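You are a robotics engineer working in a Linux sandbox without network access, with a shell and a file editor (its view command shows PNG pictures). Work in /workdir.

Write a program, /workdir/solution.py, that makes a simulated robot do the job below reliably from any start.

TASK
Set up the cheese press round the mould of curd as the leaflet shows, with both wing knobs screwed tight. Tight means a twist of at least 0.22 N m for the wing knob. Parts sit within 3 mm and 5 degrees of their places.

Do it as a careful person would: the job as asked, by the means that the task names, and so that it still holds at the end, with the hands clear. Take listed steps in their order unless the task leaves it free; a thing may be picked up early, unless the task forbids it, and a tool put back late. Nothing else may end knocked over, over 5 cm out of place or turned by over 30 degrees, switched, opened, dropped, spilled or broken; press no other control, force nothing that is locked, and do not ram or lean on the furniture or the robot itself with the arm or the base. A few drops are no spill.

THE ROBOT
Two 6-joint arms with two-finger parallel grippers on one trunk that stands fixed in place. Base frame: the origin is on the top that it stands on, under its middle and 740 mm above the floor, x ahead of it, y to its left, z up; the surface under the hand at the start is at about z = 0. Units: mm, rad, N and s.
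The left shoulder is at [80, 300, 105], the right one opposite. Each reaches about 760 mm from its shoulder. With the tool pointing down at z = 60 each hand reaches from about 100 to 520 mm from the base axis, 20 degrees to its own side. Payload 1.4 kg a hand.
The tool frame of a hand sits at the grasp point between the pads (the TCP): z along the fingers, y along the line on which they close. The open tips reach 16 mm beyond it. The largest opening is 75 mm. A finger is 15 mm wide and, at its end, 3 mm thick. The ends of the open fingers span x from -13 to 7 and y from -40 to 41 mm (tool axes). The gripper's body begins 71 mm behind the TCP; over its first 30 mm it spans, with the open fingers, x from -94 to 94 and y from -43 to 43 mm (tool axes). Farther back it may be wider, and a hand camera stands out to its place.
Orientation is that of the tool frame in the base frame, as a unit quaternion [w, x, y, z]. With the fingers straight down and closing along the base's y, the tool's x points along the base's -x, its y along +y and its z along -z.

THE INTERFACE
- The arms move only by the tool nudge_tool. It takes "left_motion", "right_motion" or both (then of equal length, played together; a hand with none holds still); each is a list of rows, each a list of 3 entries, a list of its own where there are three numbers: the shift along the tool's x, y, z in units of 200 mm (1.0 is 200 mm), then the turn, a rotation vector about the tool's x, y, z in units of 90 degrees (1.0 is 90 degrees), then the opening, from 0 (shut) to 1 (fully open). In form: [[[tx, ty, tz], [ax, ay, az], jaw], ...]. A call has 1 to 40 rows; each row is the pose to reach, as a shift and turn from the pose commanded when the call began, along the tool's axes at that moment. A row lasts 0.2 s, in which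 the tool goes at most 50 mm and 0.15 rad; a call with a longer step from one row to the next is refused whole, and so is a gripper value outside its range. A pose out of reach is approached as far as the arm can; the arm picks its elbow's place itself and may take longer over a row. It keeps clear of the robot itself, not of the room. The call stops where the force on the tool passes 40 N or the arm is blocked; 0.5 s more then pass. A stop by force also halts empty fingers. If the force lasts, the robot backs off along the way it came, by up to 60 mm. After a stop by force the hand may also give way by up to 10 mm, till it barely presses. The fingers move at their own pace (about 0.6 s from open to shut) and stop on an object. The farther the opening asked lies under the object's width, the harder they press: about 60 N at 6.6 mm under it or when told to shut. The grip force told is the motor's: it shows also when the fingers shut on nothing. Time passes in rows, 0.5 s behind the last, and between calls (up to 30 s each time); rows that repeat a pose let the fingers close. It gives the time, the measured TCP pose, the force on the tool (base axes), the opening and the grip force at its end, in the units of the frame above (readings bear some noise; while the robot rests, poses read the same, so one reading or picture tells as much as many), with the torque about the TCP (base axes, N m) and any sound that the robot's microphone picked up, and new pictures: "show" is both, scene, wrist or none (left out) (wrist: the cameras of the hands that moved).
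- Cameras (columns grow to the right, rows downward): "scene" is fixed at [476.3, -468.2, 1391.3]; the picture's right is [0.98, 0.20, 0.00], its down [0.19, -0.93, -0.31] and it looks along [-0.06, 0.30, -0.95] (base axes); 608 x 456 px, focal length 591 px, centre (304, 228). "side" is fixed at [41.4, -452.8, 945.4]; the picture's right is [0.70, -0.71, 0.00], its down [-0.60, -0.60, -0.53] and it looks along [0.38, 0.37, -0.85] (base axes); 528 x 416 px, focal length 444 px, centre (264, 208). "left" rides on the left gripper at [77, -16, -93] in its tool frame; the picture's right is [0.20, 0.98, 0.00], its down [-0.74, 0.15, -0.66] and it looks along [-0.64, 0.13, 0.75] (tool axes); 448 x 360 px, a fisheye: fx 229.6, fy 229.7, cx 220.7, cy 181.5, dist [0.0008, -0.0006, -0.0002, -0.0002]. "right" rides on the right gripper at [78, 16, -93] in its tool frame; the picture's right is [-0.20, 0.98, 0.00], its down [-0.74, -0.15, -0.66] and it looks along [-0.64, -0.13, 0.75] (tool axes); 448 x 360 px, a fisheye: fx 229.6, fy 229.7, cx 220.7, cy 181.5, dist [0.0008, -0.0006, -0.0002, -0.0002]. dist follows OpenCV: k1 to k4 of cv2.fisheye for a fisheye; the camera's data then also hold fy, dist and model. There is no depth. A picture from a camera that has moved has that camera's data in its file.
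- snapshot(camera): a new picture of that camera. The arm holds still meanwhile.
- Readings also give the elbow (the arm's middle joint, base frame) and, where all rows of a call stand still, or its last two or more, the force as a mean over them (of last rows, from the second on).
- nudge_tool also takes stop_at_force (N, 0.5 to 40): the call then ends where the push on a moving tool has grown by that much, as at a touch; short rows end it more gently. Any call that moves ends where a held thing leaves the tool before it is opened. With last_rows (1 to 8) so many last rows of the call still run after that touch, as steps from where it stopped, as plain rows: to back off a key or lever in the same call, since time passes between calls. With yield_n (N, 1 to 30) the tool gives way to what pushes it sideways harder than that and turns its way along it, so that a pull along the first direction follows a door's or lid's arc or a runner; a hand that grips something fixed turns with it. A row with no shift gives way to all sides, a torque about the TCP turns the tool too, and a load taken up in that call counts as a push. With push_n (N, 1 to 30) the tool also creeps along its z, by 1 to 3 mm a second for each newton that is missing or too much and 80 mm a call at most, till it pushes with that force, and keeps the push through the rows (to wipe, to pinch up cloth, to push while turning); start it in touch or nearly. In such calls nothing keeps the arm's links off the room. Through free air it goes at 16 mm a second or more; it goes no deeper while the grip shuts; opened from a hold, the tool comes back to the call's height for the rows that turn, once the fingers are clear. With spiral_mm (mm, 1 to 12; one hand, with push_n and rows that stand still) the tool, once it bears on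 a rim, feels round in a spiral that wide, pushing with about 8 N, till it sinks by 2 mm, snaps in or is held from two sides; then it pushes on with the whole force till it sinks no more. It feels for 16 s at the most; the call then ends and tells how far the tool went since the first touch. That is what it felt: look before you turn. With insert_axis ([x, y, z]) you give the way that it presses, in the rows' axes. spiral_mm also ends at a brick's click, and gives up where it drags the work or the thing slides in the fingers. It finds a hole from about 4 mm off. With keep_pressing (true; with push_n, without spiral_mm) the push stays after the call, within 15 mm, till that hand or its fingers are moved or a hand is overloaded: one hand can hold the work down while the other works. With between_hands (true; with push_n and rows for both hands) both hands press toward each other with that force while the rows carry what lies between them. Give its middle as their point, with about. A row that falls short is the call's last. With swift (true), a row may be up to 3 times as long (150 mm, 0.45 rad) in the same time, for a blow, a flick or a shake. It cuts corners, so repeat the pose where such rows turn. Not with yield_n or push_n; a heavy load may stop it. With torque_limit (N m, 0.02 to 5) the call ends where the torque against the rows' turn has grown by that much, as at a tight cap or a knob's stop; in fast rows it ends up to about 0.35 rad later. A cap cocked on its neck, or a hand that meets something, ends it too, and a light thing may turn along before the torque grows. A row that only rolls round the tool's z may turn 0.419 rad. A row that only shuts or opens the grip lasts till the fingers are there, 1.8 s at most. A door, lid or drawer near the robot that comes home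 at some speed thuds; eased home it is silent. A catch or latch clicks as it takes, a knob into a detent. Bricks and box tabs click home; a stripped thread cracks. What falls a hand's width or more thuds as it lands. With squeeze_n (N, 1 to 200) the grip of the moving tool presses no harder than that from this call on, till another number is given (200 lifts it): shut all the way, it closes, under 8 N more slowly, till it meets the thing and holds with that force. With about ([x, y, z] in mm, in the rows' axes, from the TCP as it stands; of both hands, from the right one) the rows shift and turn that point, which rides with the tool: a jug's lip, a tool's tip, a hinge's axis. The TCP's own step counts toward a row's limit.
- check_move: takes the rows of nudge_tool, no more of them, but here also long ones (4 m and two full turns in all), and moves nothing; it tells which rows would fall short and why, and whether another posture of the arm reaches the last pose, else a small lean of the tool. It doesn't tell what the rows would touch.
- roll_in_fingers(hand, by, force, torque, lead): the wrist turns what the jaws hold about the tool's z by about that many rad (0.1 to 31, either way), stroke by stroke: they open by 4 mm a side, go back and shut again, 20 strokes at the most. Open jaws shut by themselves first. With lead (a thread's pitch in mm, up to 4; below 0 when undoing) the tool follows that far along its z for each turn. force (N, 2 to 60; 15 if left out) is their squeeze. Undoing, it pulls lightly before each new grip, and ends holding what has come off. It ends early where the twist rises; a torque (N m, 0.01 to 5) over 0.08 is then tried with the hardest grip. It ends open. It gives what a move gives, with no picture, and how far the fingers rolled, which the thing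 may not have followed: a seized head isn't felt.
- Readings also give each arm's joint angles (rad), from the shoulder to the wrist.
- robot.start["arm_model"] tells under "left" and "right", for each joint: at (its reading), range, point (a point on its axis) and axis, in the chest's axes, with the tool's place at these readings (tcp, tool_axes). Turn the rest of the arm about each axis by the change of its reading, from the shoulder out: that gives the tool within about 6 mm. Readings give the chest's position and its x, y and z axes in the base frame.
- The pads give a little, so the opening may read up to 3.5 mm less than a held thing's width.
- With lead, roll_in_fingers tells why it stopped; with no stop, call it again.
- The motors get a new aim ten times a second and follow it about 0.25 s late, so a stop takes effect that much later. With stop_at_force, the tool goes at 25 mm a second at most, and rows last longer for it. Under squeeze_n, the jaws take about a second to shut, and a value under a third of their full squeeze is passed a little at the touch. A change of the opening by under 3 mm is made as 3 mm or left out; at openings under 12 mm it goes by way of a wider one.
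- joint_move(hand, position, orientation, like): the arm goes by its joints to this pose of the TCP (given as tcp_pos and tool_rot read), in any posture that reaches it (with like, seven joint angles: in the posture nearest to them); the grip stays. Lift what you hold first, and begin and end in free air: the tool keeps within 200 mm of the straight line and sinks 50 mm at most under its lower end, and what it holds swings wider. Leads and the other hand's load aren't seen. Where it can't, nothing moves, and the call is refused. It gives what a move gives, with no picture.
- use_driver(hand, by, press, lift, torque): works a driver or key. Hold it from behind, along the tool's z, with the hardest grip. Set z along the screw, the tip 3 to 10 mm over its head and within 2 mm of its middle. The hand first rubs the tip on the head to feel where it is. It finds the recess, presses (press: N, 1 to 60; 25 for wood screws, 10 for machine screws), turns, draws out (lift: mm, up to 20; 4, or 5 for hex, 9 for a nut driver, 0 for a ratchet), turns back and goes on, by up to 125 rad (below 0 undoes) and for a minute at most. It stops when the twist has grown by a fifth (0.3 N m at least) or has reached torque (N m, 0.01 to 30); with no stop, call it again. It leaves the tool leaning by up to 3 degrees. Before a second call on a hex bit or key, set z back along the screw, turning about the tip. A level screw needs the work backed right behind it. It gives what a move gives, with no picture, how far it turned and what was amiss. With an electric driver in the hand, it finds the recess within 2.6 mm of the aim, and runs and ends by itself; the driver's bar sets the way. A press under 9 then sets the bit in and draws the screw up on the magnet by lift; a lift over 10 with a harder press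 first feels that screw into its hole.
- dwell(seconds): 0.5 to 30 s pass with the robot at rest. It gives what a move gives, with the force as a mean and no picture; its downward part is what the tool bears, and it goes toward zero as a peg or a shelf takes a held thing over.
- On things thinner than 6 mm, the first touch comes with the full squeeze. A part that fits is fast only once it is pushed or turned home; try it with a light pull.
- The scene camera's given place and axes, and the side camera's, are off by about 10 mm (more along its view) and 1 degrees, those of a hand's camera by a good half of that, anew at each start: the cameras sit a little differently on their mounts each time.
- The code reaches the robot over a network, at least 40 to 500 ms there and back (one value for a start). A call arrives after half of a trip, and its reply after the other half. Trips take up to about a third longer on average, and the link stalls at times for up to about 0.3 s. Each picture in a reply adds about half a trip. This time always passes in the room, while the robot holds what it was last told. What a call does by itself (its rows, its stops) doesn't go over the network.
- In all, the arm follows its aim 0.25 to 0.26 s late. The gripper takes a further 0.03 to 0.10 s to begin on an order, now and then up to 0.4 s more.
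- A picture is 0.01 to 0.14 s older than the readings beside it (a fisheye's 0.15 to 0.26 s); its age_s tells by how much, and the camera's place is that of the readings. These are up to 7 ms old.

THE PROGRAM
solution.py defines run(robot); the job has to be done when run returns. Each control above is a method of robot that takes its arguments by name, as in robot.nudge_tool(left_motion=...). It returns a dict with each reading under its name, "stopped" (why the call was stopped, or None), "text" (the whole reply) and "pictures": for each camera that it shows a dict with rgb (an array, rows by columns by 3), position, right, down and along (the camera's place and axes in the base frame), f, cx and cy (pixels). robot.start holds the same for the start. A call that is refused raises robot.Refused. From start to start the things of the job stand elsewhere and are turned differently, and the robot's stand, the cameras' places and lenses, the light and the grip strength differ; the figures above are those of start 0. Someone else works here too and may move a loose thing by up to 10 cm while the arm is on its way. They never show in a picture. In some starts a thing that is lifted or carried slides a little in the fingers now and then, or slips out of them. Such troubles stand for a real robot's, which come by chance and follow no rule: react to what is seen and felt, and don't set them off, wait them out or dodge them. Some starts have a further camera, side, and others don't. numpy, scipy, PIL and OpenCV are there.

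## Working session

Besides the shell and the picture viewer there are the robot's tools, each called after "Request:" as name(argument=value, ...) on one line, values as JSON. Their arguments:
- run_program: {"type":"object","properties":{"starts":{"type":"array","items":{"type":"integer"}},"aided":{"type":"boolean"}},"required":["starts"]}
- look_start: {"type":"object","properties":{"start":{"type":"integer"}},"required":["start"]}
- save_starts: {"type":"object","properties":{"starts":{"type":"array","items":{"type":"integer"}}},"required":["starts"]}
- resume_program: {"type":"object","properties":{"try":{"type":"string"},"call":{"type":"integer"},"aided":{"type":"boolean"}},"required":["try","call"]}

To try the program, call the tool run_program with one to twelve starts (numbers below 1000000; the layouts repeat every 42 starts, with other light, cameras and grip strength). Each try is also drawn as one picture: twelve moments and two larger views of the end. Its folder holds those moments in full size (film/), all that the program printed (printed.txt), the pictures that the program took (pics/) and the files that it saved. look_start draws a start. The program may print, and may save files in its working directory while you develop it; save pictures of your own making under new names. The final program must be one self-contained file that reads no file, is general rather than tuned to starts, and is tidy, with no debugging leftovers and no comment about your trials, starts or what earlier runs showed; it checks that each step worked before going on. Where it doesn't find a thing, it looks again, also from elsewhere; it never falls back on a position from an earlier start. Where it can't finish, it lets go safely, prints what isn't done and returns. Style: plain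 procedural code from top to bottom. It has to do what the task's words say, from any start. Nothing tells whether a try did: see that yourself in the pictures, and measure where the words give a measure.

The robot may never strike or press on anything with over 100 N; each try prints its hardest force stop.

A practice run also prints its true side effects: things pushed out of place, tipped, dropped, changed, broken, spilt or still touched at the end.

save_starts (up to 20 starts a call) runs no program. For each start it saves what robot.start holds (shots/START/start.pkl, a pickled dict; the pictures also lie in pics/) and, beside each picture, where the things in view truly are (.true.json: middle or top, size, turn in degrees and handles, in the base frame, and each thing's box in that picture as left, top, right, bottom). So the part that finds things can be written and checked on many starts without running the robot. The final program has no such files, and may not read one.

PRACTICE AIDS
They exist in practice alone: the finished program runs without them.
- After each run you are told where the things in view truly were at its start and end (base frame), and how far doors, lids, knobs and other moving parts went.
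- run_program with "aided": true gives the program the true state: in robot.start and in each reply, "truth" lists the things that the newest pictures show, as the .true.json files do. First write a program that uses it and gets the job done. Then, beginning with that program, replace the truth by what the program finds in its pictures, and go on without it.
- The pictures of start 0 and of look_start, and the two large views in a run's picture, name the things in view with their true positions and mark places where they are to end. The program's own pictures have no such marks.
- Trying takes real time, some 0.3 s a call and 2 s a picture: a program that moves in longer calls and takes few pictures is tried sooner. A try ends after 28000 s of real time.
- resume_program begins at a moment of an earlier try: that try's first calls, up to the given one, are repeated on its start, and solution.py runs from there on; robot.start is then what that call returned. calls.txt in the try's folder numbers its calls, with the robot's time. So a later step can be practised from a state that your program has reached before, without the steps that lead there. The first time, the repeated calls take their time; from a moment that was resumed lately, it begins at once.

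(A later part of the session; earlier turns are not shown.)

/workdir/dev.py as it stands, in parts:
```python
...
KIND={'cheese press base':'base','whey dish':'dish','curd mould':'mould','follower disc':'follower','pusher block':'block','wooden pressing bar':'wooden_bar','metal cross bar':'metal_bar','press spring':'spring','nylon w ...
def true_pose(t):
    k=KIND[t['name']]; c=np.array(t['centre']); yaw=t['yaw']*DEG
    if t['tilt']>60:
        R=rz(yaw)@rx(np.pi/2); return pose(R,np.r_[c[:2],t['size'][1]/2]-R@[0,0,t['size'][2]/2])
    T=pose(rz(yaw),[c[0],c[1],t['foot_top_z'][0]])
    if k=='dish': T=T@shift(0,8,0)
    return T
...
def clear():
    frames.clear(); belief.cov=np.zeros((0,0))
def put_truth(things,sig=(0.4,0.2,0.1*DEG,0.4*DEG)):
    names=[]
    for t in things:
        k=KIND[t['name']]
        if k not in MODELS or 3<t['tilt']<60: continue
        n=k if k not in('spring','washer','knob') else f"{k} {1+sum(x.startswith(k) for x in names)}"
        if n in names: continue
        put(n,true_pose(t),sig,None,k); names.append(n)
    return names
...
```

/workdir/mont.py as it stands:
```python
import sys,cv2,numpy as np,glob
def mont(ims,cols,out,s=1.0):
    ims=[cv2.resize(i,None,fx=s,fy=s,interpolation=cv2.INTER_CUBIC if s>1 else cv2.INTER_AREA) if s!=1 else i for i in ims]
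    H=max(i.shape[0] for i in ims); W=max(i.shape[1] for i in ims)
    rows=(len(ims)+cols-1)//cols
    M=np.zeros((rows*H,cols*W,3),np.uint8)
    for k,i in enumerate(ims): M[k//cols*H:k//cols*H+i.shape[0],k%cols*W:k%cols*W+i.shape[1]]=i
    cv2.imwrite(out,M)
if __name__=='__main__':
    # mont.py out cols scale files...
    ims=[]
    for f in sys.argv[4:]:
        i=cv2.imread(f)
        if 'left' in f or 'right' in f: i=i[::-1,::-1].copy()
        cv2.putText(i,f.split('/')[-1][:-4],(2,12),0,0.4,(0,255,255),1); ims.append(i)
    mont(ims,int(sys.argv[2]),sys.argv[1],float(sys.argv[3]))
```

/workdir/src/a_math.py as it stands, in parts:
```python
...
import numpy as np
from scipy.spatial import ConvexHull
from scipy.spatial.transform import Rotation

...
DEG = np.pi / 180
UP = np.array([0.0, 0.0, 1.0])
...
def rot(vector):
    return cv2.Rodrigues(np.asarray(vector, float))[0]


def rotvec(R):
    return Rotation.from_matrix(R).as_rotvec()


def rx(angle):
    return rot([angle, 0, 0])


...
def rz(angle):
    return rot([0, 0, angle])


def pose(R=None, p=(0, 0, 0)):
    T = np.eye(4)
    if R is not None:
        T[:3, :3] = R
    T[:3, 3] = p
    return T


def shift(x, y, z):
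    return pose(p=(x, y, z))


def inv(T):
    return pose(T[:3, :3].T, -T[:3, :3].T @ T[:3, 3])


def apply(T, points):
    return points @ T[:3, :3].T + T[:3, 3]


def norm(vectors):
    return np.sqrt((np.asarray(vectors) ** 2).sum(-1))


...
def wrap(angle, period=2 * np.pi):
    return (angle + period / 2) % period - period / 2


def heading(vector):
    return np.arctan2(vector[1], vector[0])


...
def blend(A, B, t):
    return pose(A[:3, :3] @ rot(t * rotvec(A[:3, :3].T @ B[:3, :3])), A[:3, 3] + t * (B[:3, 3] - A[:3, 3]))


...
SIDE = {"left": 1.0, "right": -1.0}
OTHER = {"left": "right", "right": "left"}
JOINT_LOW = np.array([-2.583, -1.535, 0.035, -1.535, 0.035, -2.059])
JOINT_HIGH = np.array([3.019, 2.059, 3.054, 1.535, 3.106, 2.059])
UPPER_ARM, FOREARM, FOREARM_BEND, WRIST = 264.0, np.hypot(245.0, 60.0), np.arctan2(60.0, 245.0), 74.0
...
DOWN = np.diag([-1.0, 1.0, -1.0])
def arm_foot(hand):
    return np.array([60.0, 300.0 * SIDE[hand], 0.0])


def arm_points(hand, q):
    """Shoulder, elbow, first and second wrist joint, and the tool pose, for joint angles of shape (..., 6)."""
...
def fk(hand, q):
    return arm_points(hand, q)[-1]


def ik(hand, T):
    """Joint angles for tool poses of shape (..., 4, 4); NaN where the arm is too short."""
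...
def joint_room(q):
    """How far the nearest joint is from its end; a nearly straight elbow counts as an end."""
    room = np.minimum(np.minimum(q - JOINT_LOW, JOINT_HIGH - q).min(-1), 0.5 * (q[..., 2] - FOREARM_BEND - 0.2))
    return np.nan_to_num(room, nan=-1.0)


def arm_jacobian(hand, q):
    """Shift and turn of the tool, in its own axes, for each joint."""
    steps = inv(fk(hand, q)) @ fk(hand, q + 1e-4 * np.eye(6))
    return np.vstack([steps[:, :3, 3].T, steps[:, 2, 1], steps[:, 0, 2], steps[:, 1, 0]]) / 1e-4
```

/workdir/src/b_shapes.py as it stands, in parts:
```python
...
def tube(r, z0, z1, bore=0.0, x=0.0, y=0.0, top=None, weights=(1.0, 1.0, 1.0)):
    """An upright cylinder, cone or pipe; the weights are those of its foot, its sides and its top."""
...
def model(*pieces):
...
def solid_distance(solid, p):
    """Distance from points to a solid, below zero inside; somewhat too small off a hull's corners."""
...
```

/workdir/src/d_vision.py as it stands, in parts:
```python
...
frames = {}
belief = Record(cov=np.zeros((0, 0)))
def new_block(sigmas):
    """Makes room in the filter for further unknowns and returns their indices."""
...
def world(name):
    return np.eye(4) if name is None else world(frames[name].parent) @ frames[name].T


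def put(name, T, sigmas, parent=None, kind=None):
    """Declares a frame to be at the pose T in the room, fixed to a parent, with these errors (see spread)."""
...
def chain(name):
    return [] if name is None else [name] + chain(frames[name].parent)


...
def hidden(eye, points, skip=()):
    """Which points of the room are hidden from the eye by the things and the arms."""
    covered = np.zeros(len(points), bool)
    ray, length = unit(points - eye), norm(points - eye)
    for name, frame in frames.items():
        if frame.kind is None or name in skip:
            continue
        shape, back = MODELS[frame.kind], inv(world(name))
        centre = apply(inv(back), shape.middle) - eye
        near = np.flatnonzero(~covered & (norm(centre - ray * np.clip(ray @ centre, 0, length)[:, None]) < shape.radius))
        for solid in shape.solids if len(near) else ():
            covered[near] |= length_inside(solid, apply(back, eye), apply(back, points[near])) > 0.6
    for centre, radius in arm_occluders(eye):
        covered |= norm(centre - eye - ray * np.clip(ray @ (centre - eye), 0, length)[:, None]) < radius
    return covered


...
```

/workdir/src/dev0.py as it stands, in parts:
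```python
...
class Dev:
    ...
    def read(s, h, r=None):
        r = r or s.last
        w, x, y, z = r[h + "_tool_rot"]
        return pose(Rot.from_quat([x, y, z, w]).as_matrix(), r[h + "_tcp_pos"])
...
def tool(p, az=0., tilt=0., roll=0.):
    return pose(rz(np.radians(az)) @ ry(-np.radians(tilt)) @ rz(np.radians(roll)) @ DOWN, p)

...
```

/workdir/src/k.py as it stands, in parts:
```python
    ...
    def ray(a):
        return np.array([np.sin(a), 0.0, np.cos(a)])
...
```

View /workdir/v/a.png

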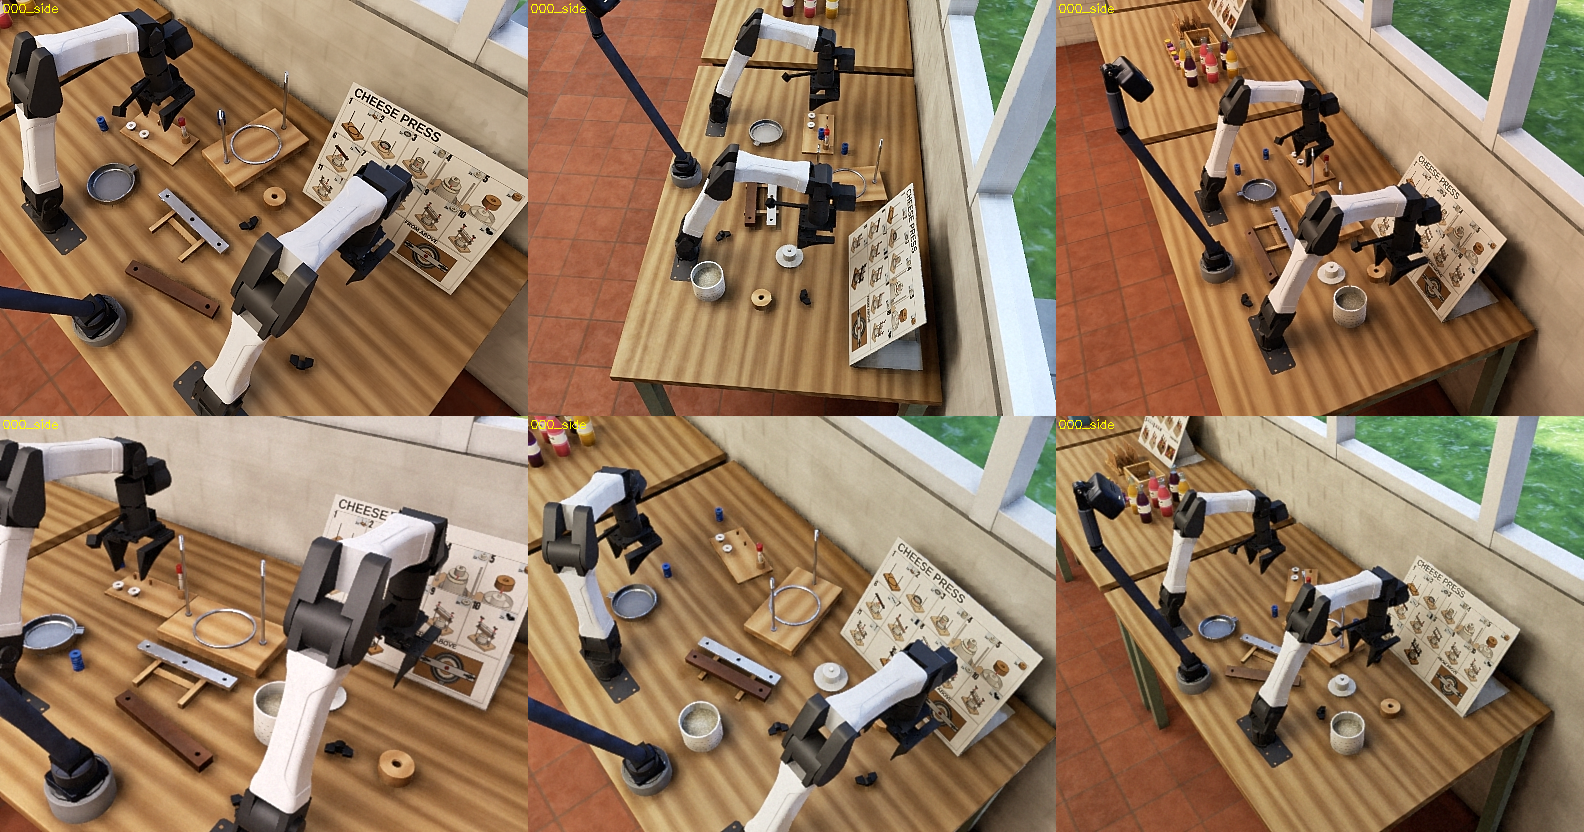

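```bash
cd /workdir && cat > src/e_hand.py <<'EOF'


# ---------------------------------------------------------------- the hands in the filter
# An arm's errors are six joint offsets, a shift of its foot, and a small twist of the tool that changes with posture.

CAMERA_MOUNT = {"left": pose(rot([-0.5991, -0.4877, 1.304]), (77.5, -16.0, -93.5)),
                "right": pose(rot([-0.5151, -0.6324, 1.6898]), (77.5, 16.0, -93.5))}
POSTURE_SIGMAS = np.r_[[2.0] * 3, [0.4 * DEG] * 3]
ARM_SIGMAS = np.r_[[1.6 * DEG] * 6, 6, 6, 5, POSTURE_SIGMAS]
arms = {}


def add_hand(hand, q, gap):
    arms[hand] = Record(q=q, command=q, errors=np.zeros(15), gain=None, bias=np.zeros(6), jaw=gap / 75, held=None, weight=0.0)
    frames[hand] = Record(kind="palm", parent=None, T=None, block=new_block(ARM_SIGMAS), arm=arms[hand])
    locate_hand(hand)
    put(hand + " camera", world(hand) @ CAMERA_MOUNT[hand], (5, 5, 0.5 * DEG, 0.5 * DEG), hand)
    for name in fingers(hand):
        frames[name] = Record(kind="finger_" + name[-1], parent=hand, T=None, block=np.zeros(0, int), arm=None)
    set_gap(hand, gap)


def fingers(hand):
    return [hand + " finger a", hand + " finger b"]


def set_gap(hand, gap):
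    arms[hand].gap = gap
    for name, side in zip(fingers(hand), (1, -1)):
        frames[name].T = shift(0, side * (gap / 2 if gap > 0.4 else -1.15), 0)


def posture_twist(hand):
    return pose(rot(arms[hand].errors[12:]), arms[hand].errors[9:12])


def true_pose(hand, q):
    """Where the tool really is at these joint readings."""
    errors = arms[hand].errors
    return shift(*errors[6:9]) @ fk(hand, q + errors[:6]) @ posture_twist(hand)


def joints_for(hand, T):
    """The joint readings at which the tool really is at T."""
    errors = arms[hand].errors
    return ik(hand, shift(*-errors[6:9]) @ T @ inv(posture_twist(hand))) - errors[:6]


def locate_hand(hand):
    arm = arms[hand]
    frames[hand].T = true_pose(hand, arm.q)
    arm.gain = np.hstack([arm_jacobian(hand, arm.q + arm.errors[:6]), np.eye(6)[:, :3] @ frames[hand].T[:3, :3].T, np.eye(6)])


def hand_moved(hand, q):
    """Takes a new joint reading; what was known of the posture's twist fades with the way gone."""
    arm, block = arms[hand], frames[hand].block[9:]
    way = norm(q - arm.q)
    keep = np.exp(-way / 1.2 - 0.02 * min(way / (2 * DEG), 1))
    belief.cov[block, :] *= keep
    belief.cov[:, block] *= keep
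    belief.cov[block, block] += (1 - keep ** 2) * POSTURE_SIGMAS ** 2
    arm.q, arm.errors = q, arm.errors * np.r_[np.ones(9), np.full(6, keep)]
    locate_hand(hand)


# ---------------------------------------------------------------- the arms as balls, and how far they are from things

def finger_balls():
    balls = []
    for z in (14.6, 11, 7, 2, -4, -11, -19, -28, -38, -50):
        front, back, inner, outer = (np.interp(-z, -FINGER[:, 0], FINGER[:, k]) for k in range(1, 5))
        r = (outer - inner) / 2
        balls += [(x, inner + r, z, r) for x in np.linspace(front - r, back + r, int((front - back - 2 * r) / max(3.5, 1.2 * r)) + 2)]
    return np.array(balls)


FINGER_BALLS = finger_balls()
BODY_BALLS = np.array([(x, y, -73, 15) for x in np.linspace(-85, -7, 6) for y in np.linspace(-34, 34, 5)]
                      + [(-44, 0, z, 34) for z in (-108, -135)] + [(-78, y, -95, 22) for y in (-10, 10)])
CAMERA_BALLS = np.array([(84, -18, -104, 22)] + [(-10 + 80 * t, -16 * t, -120 + 12 * t, 10) for t in np.linspace(0, 1, 8)])
LINK_BALLS = [(0, t, 45) for t in (0.1, 0.4, 0.7)] + [(1, 0, 55)] + [(1, t, 48) for t in (0.2, 0.4, 0.6, 0.8)] + [(2, 0, 48), (2, 0.5, 48), (2, 1, 44)]
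FIXTURES = model(tube(52, 0, 80), tube(40, 80, 220, x=-25), box((770, 1200), (-2000, 2000), (0, 2000)),
                 *[box((22, 98), (y - 102, y + 102), (0, 14)) for y in (-300, 300)]).solids


def hand_balls(hand, gap):
    """Rows of centre and radius in the tool frame."""
    opened = FINGER_BALLS + [0, gap / 2, 0, 0]
    return np.vstack([opened, opened * [1, -1, 1, 1], BODY_BALLS, CAMERA_BALLS * [1, SIDE[hand], 1, 1]])


def link_balls(hand, q):
    errors = arms[hand].errors
    joints = arm_points(hand, q + errors[:6])
    centres = np.stack([joints[k] + t * (joints[k + 1] - joints[k]) for k, t, _ in LINK_BALLS], -2) + errors[6:9]
    return centres, np.array([r for _, _, r in LINK_BALLS], float)


def thing_balls(kind, T):
    edges = MODELS[kind].edges
    edges = edges[::max(3, len(edges) // 120)]
    return np.column_stack([apply(T, edges[:, :3]), np.abs(edges[:, 6]) * (np.abs(edges[:, 6]) < 5)])


def carried_balls(hand, gap=None):
    held = arms[hand].held
    balls = hand_balls(hand, arms[hand].gap if gap is None else gap)
    return balls if held is None else np.vstack([balls, thing_balls(frames[held].kind, frames[held].T)])


def hidden_by_links(eye, ray, length):
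    covered = np.zeros(len(ray), bool)
    for hand, arm in arms.items():
        centres, radii = link_balls(hand, arm.q)
        centres, radii = np.vstack([centres, apply(world(hand), CAMERA_BALLS[:, :3] * [1, SIDE[hand], 1])]) - eye, np.r_[radii, CAMERA_BALLS[:, 3] - 2]
        if norm(centres[len(LINK_BALLS)]) < 40:
            centres, radii = centres[:len(LINK_BALLS) - 3], radii[:len(LINK_BALLS) - 3]
        along = np.clip(ray @ centres.T, 0, length[:, None])
        covered |= (norm(centres - ray[:, None] * along[..., None]) < radii).any(1)
    return covered


def things():
    """The names of the things that are known and are not in a hand."""
    return [name for name, frame in frames.items() if frame.kind and not set(chain(name)) & set(SIDE)]


def clearance(hand, qs, balls, ignore=(), extra=(), other_arm=True, limit=40.0):
    """For rows of joint readings: the least distance of the arm, and of these balls in its tool frame, from everything."""
    T = true_pose(hand, qs)
    links, link_radii = link_balls(hand, qs)
    points = np.concatenate([balls[:, :3] @ np.swapaxes(T[:, :3, :3], 1, 2) + T[:, None, :3, 3], links[:, 3:]], 1).astype(np.float32)
    radii = np.r_[balls[:, 3], link_radii[3:]]
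    least = np.minimum((points[..., 2] - radii).min(1), limit)
    rows, points, radii = np.repeat(np.arange(len(qs)), len(radii)), points.reshape(-1, 3), np.tile(radii, len(qs))
    obstacles = [([solid], solid.corners, np.eye(4)) for solid in FIXTURES]
    for kind, where in [(frames[name].kind, world(name)) for name in things() if name not in ignore] + list(extra):
        obstacles.append((MODELS[kind].solids, MODELS[kind].corners, where))
    x, y, z = points.T.copy()
    z -= radii
    for solids, corners, where in obstacles:
        low, high = apply(where, corners).min(0) - limit, apply(where, corners).max(0) + limit
        near = np.flatnonzero(z < high[2])
        near = near[(x[near] + radii[near] > low[0]) & (x[near] - radii[near] < high[0])]
        near = near[(y[near] + radii[near] > low[1]) & (y[near] - radii[near] < high[1])]
        if len(near):
            local = apply(inv(where), points[near])
            np.minimum.at(least, rows[near], np.min([solid_distance(solid, local) for solid in solids], 0) - radii[near])
    mine, my_radii = coarse_balls(hand, T, links, link_radii)
    least = np.minimum(least, (norm(mine[:, len(link_radii) - 1:, None] - links[:, None, :3]) - my_radii[len(link_radii) - 1:, None] - 45).min((1, 2)) + 15)
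    if other_arm:
        other = OTHER[hand]
        theirs, their_radii = coarse_balls(other, world(other), *link_balls(other, arms[other].q))
        least = np.minimum(least, (norm(mine[:, :, None] - theirs) - my_radii[:, None] - their_radii).min((1, 2)) - 10)
    return least


def coarse_balls(hand, T, links, link_radii):
    balls = np.array([(-44, 0, -120, 45), (-44, 0, -65, 78), (-8, 0, -12, 48), (84, -18 * SIDE[hand], -104, 25), (35, -8 * SIDE[hand], -112, 25)], float)
    if arms[hand].held:
        shape, where = MODELS[frames[arms[hand].held].kind], frames[arms[hand].held].T
        balls = np.vstack([balls, [(*apply(where, shape.middle + [x, 0, 0]), min(shape.radius, 60)) for x in np.array([-0.7, 0, 0.7]) * shape.radius * (shape.radius > 100)]])
    centres = balls[:, :3] @ np.swapaxes(T[..., :3, :3], -1, -2) + T[..., None, :3, 3]
    return np.concatenate([links, centres], -2), np.r_[link_radii, balls[:, 3]]
EOF
cat > src/f_motion.py <<'EOF'


# ---------------------------------------------------------------- moving the arms
# The joints are soft and have friction, so each command leads its aim by the friction in the way that the joint is to
# go, by the give under the load and the wanted push, and by a learnt remainder.

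STIFFNESS = np.array([80.0, 80, 80, 10, 10, 10]) * 1000
FRICTION = np.array([0.42, 0.9, 0.9, 0.9, 0.75, 0.9]) * DEG
link = Record(robot=None, reply=None)


class Setback(Exception):
    """A step did not work and may be tried again."""


def read_joints(reply, hand):
    w, x, y, z = reply[hand + "_tool_rot"]
    return ik(hand, pose(Rotation.from_quat([x, y, z, w]).as_matrix(), reply[hand + "_tcp_pos"]))


def take_readings(reply):
    link.reply = reply
    for hand in SIDE:
        hand_moved(hand, read_joints(reply, hand))
        set_gap(hand, reply[hand + "_finger_gap"])


def give(hand, q, force, point, torque=(0, 0, 0)):
    """How far the joints' commands must lead for this force and torque (room's axes, N and N mm) at a point of the tool."""
    R = true_pose(hand, q)[:3, :3]
    force = R.T @ force
    return arm_jacobian(hand, q + arms[hand].errors[:6]).T @ np.r_[force, np.cross(point, force) + R.T @ torque] / STIFFNESS


def load_give(hand, q):
    arm = arms[hand]
    if arm.held is None:
        return 0.0
    return give(hand, q, arm.weight * UP, apply(frames[arm.held].T, MODELS[frames[arm.held].kind].middle))


def send(hand, commands, jaws, **options):
    """Plays joint commands as rows; ends with a setback if the robot stops them."""
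    arm, rows, last = arms[hand], [], arms[hand].command
    for command, jaw in zip(commands, np.broadcast_to(jaws, len(commands))):
        command = np.clip(command, JOINT_LOW + [0, 0, FOREARM_BEND + 0.1, 0, 0, 0] + 0.01, JOINT_HIGH - 0.01)
        step = inv(fk(hand, last)) @ fk(hand, command)
        n = int(max(norm(step[:3, 3]) / 45, norm(rotvec(step[:3, :3])) / 0.135)) + 1
        rows += [(last + (command - last) * (k + 1) / n, float(jaw)) for k in range(n)]
        last = command
    for first in range(0, len(rows), 40):
        part, back = rows[first:first + 40], inv(fk(hand, arm.command))
        steps = [back @ fk(hand, command) for command, _ in part]
        motion = [[(step[:3, 3] / 200).tolist(), (rotvec(step[:3, :3]) / (np.pi / 2)).tolist(), jaw] for step, (_, jaw) in zip(steps, part)]
        take_readings(link.robot.nudge_tool(**{hand + "_motion": motion}, **options))
        arm.command, arm.jaw = part[-1]
        if link.reply["stopped"]:
            arm.command = arm.q
            raise Setback(link.reply["stopped"])


def drive(hand, qs, leads=0.0, jaws=None, learn=True, **options):
    """Takes the joints through these readings, one a row; `leads` are further leads of the commands, for a push."""
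    arm, commands, lean = arms[hand], [], np.zeros(6)
    for before, q in zip([arm.q, *qs], qs):
        lean = np.clip(lean + (q - before) / (0.2 * DEG), -1, 1)
        commands.append(q + arm.bias + FRICTION * lean + load_give(hand, q))
    send(hand, np.array(commands) + leads, arm.jaw if jaws is None else jaws, **options)
    if learn:
        arm.bias = np.clip(arm.bias + 0.45 * np.clip(qs[-1] - arm.q, -1.5 * DEG, 1.5 * DEG) * (np.abs(lean) > 0.9), -4 * DEG, 4 * DEG)


def eased(length, step):
    """Fractions of a way, one a row, that start and end gently."""
    places, at = [], 0.0
    while at < length - 0.05 * step or not places:
        at += min(step, 0.45 * step + 0.8 * at, 0.2 * step + 0.45 * (length - at))
        places.append(min(at / max(length, 1e-6), 1))
    return np.array(places[:-1] + [1.0])


def way_length(A, B):
    return max(norm(A[:3, 3] - B[:3, 3]), 280 * norm(rotvec(A[:3, :3].T @ B[:3, :3])))


def straight(hand, A, B, step):
    qs = joints_for(hand, np.array([blend(A, B, t) for t in eased(way_length(A, B), step)]))
    if joint_room(qs).min() < -0.02:
        raise Setback(f"the {hand} arm can't reach that far")
    return qs


def glide(hand, T, step=12.0, **options):
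    """Moves the tool in a straight line, `step` mm a row."""
    drive(hand, straight(hand, world(hand), T, step), **options)


def settle(hand, T, within, points=np.zeros((1, 3)), tries=3):
    """Corrects the tool till these points of it are as near to their places as asked, and returns how near they are."""
    for attempt in range(tries + 1):
        off = norm((apply(world(hand), points) - apply(T, points)) * [1, 1, 0.4]).max()
        if off < within or attempt == tries:
            return off
        q = straight(hand, T, T, 1)[-1]
        drive(hand, [(arms[hand].q + q) / 2, q])


def set_jaws(hand, opening, **options):
    send(hand, [arms[hand].command] * 2, opening / 75, **options)


# ---------------------------------------------------------------- paths through free air
# Paths run in stances: the tool's bearing, distance and height from the arm's foot, and its swing, lean and tilt.

STANCE_SCALE = np.array([400, 1, 1, 170, 200, 200])


def stance_of(hand, T):
    p, y = T[:3, 3] - arm_foot(hand), T[:3, 1]
    swing, lean = np.arctan2(-y[0], y[1]), np.arcsin(y[2])
    z = (rz(swing) @ rx(lean)).T @ T[:3, 2]
    return np.array([heading(p), np.hypot(p[0], p[1]), p[2], wrap(swing - heading(p)), lean, np.arctan2(z[0], -z[2])])


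def stance_poses(hand, stances):
    bearing, distance, height, swing, lean, tilt = np.asarray(stances, float).T
    T = np.tile(np.eye(4), (len(bearing), 1, 1))
    T[:, :3, :3] = Rotation.from_euler("ZXY", np.column_stack([bearing + swing, lean, -tilt])).as_matrix() @ DOWN
    T[:, :3, 3] = arm_foot(hand) + np.column_stack([distance * np.cos(bearing), distance * np.sin(bearing), height])
    return T


def plan_path(hand, goal, balls, margin):
    """A roadmap search for stances from here to the goal that keep a margin from everything, or None."""
    ends = np.array([stance_of(hand, world(hand)), stance_of(hand, goal)])
    end_room = clearance(hand, joints_for(hand, stance_poses(hand, ends)), balls)
    floor = min(ends[:, 2].min() - 5, 130)

    def spare(stances):
        qs = joints_for(hand, stance_poses(hand, stances))
        away = norm((stances[:, None] - ends) * STANCE_SCALE)
        good = (joint_room(qs) > np.minimum(0.05, 0.001 * away.min(1) - 0.03)) & (stances[:, 2] > floor)
        room = np.full(len(qs), -99.0)
        if good.any():
            room[good] = clearance(hand, qs[good], balls)
        return room - np.minimum(margin, (end_room - 2 + 0.15 * away).min(1)), room

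    def between(a, b):
        return a + (b - a) * np.linspace(0, 1, int(norm((b - a) * STANCE_SCALE) / 14) + 2)[:, None]

    random, nodes, checked = np.random.default_rng(1), ends, {}
    level = 0.15 if arms[hand].held in ("mould", "dish") else 1.0
    for size in (0, 60, 250, 700):
        t = np.clip(random.uniform(-0.6, 1.6, (size, 1)), 0, 1)
        scatter = random.normal(size=(size, 6)) * [0.25, 90, 110, 0.5, 0.15 * level, 0.45 * level] * random.uniform(0.2, 1.3, (size, 1))
        scatter[:, 2] = np.abs(scatter[:, 2])
        fresh = ends[0] + t * (ends[1] - ends[0]) + scatter
        nodes = np.vstack([nodes, fresh[spare(fresh)[0] > 0]]) if size else nodes
        cost = norm((nodes[:, None] - nodes) * STANCE_SCALE) + 25
        for pair, leg in checked.items():
            if leg is None:
                cost[pair] = cost[pair[::-1]] = 0
        for _ in range(90):
            before, route = dijkstra(cost, indices=1, return_predecessors=True)[1], [0]
            while route[-1] > 1 or len(route) == 1:
                route.append(int(before[route[-1]]))
            if route[-1] < 0:
                break
            for pair in zip(route, route[1:]):
                if pair not in checked:
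                    stances = between(nodes[pair[0]], nodes[pair[1]])
                    left, room = spare(stances)
                    checked[pair] = np.column_stack([stances, room]) if left.min() > 0 else None
                if checked[pair] is None:
                    cost[pair] = cost[pair[::-1]] = 0
                    break
            else:
                return np.vstack([checked[pair] for pair in zip(route, route[1:])])
    return None


def travel(hand, goal, opening=None):
    """Takes the tool to a pose round whatever is in the way, the slower the nearer it passes."""
    arm = arms[hand]
    balls = carried_balls(hand) if opening is None else np.vstack([carried_balls(hand), hand_balls(hand, opening)[:2 * len(FINGER_BALLS)]])
    path = plan_path(hand, goal, balls, 24)
    if path is None:
        path = plan_path(hand, goal, balls, 12)
    if path is None:
        raise Setback(f"the {hand} arm finds no free way")
    poses = stance_poses(hand, path[:, :6])
    qs = joints_for(hand, poses)
    steps = np.maximum([way_length(A, B) for A, B in zip(poses, poses[1:])], 260 * np.abs(np.diff(qs, axis=0)).max(1))
    speed = np.clip(1.1 * minimum_filter1d(path[1:, 6], 5), 12, 28 if arm.held else 38)
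    rows = np.r_[0, np.cumsum(steps / speed + 1e-6)]
    at = eased(rows[-1], 1.0) * rows[-1]
    qs = np.column_stack([np.interp(np.r_[at, at[-1]], rows, q) for q in qs.T])
    drive(hand, qs, jaws=None if opening is None else opening / 75, learn=False)
EOF
python3 - <<'EOF'
s=open('src/a_math.py').read()
s=s.replace("from scipy.spatial import ConvexHull\n","from scipy.ndimage import minimum_filter1d\nfrom scipy.sparse.csgraph import dijkstra\nfrom scipy.spatial import ConvexHull\n")
open('src/a_math.py','w').write(s)
s=open('src/d_vision.py').read()
s=s.replace("""    for centre, radius in arm_occluders(eye):
        covered |= norm(centre - eye - ray * np.clip(ray @ (centre - eye), 0, length)[:, None]) < radius
    return covered
""","""    return covered | hidden_by_links(eye, ray, length)
""")
open('src/d_vision.py','w').write(s)
s=open('dev.py').read()
s=s.replace("def true_pose(t)","def truth_pose(t)").replace("put(n,true_pose(t)","put(n,truth_pose(t)").replace("frames.clear();","frames.clear(); arms.clear();")
open('dev.py','w').write(s)
EOF
```

```text
(no output)
```

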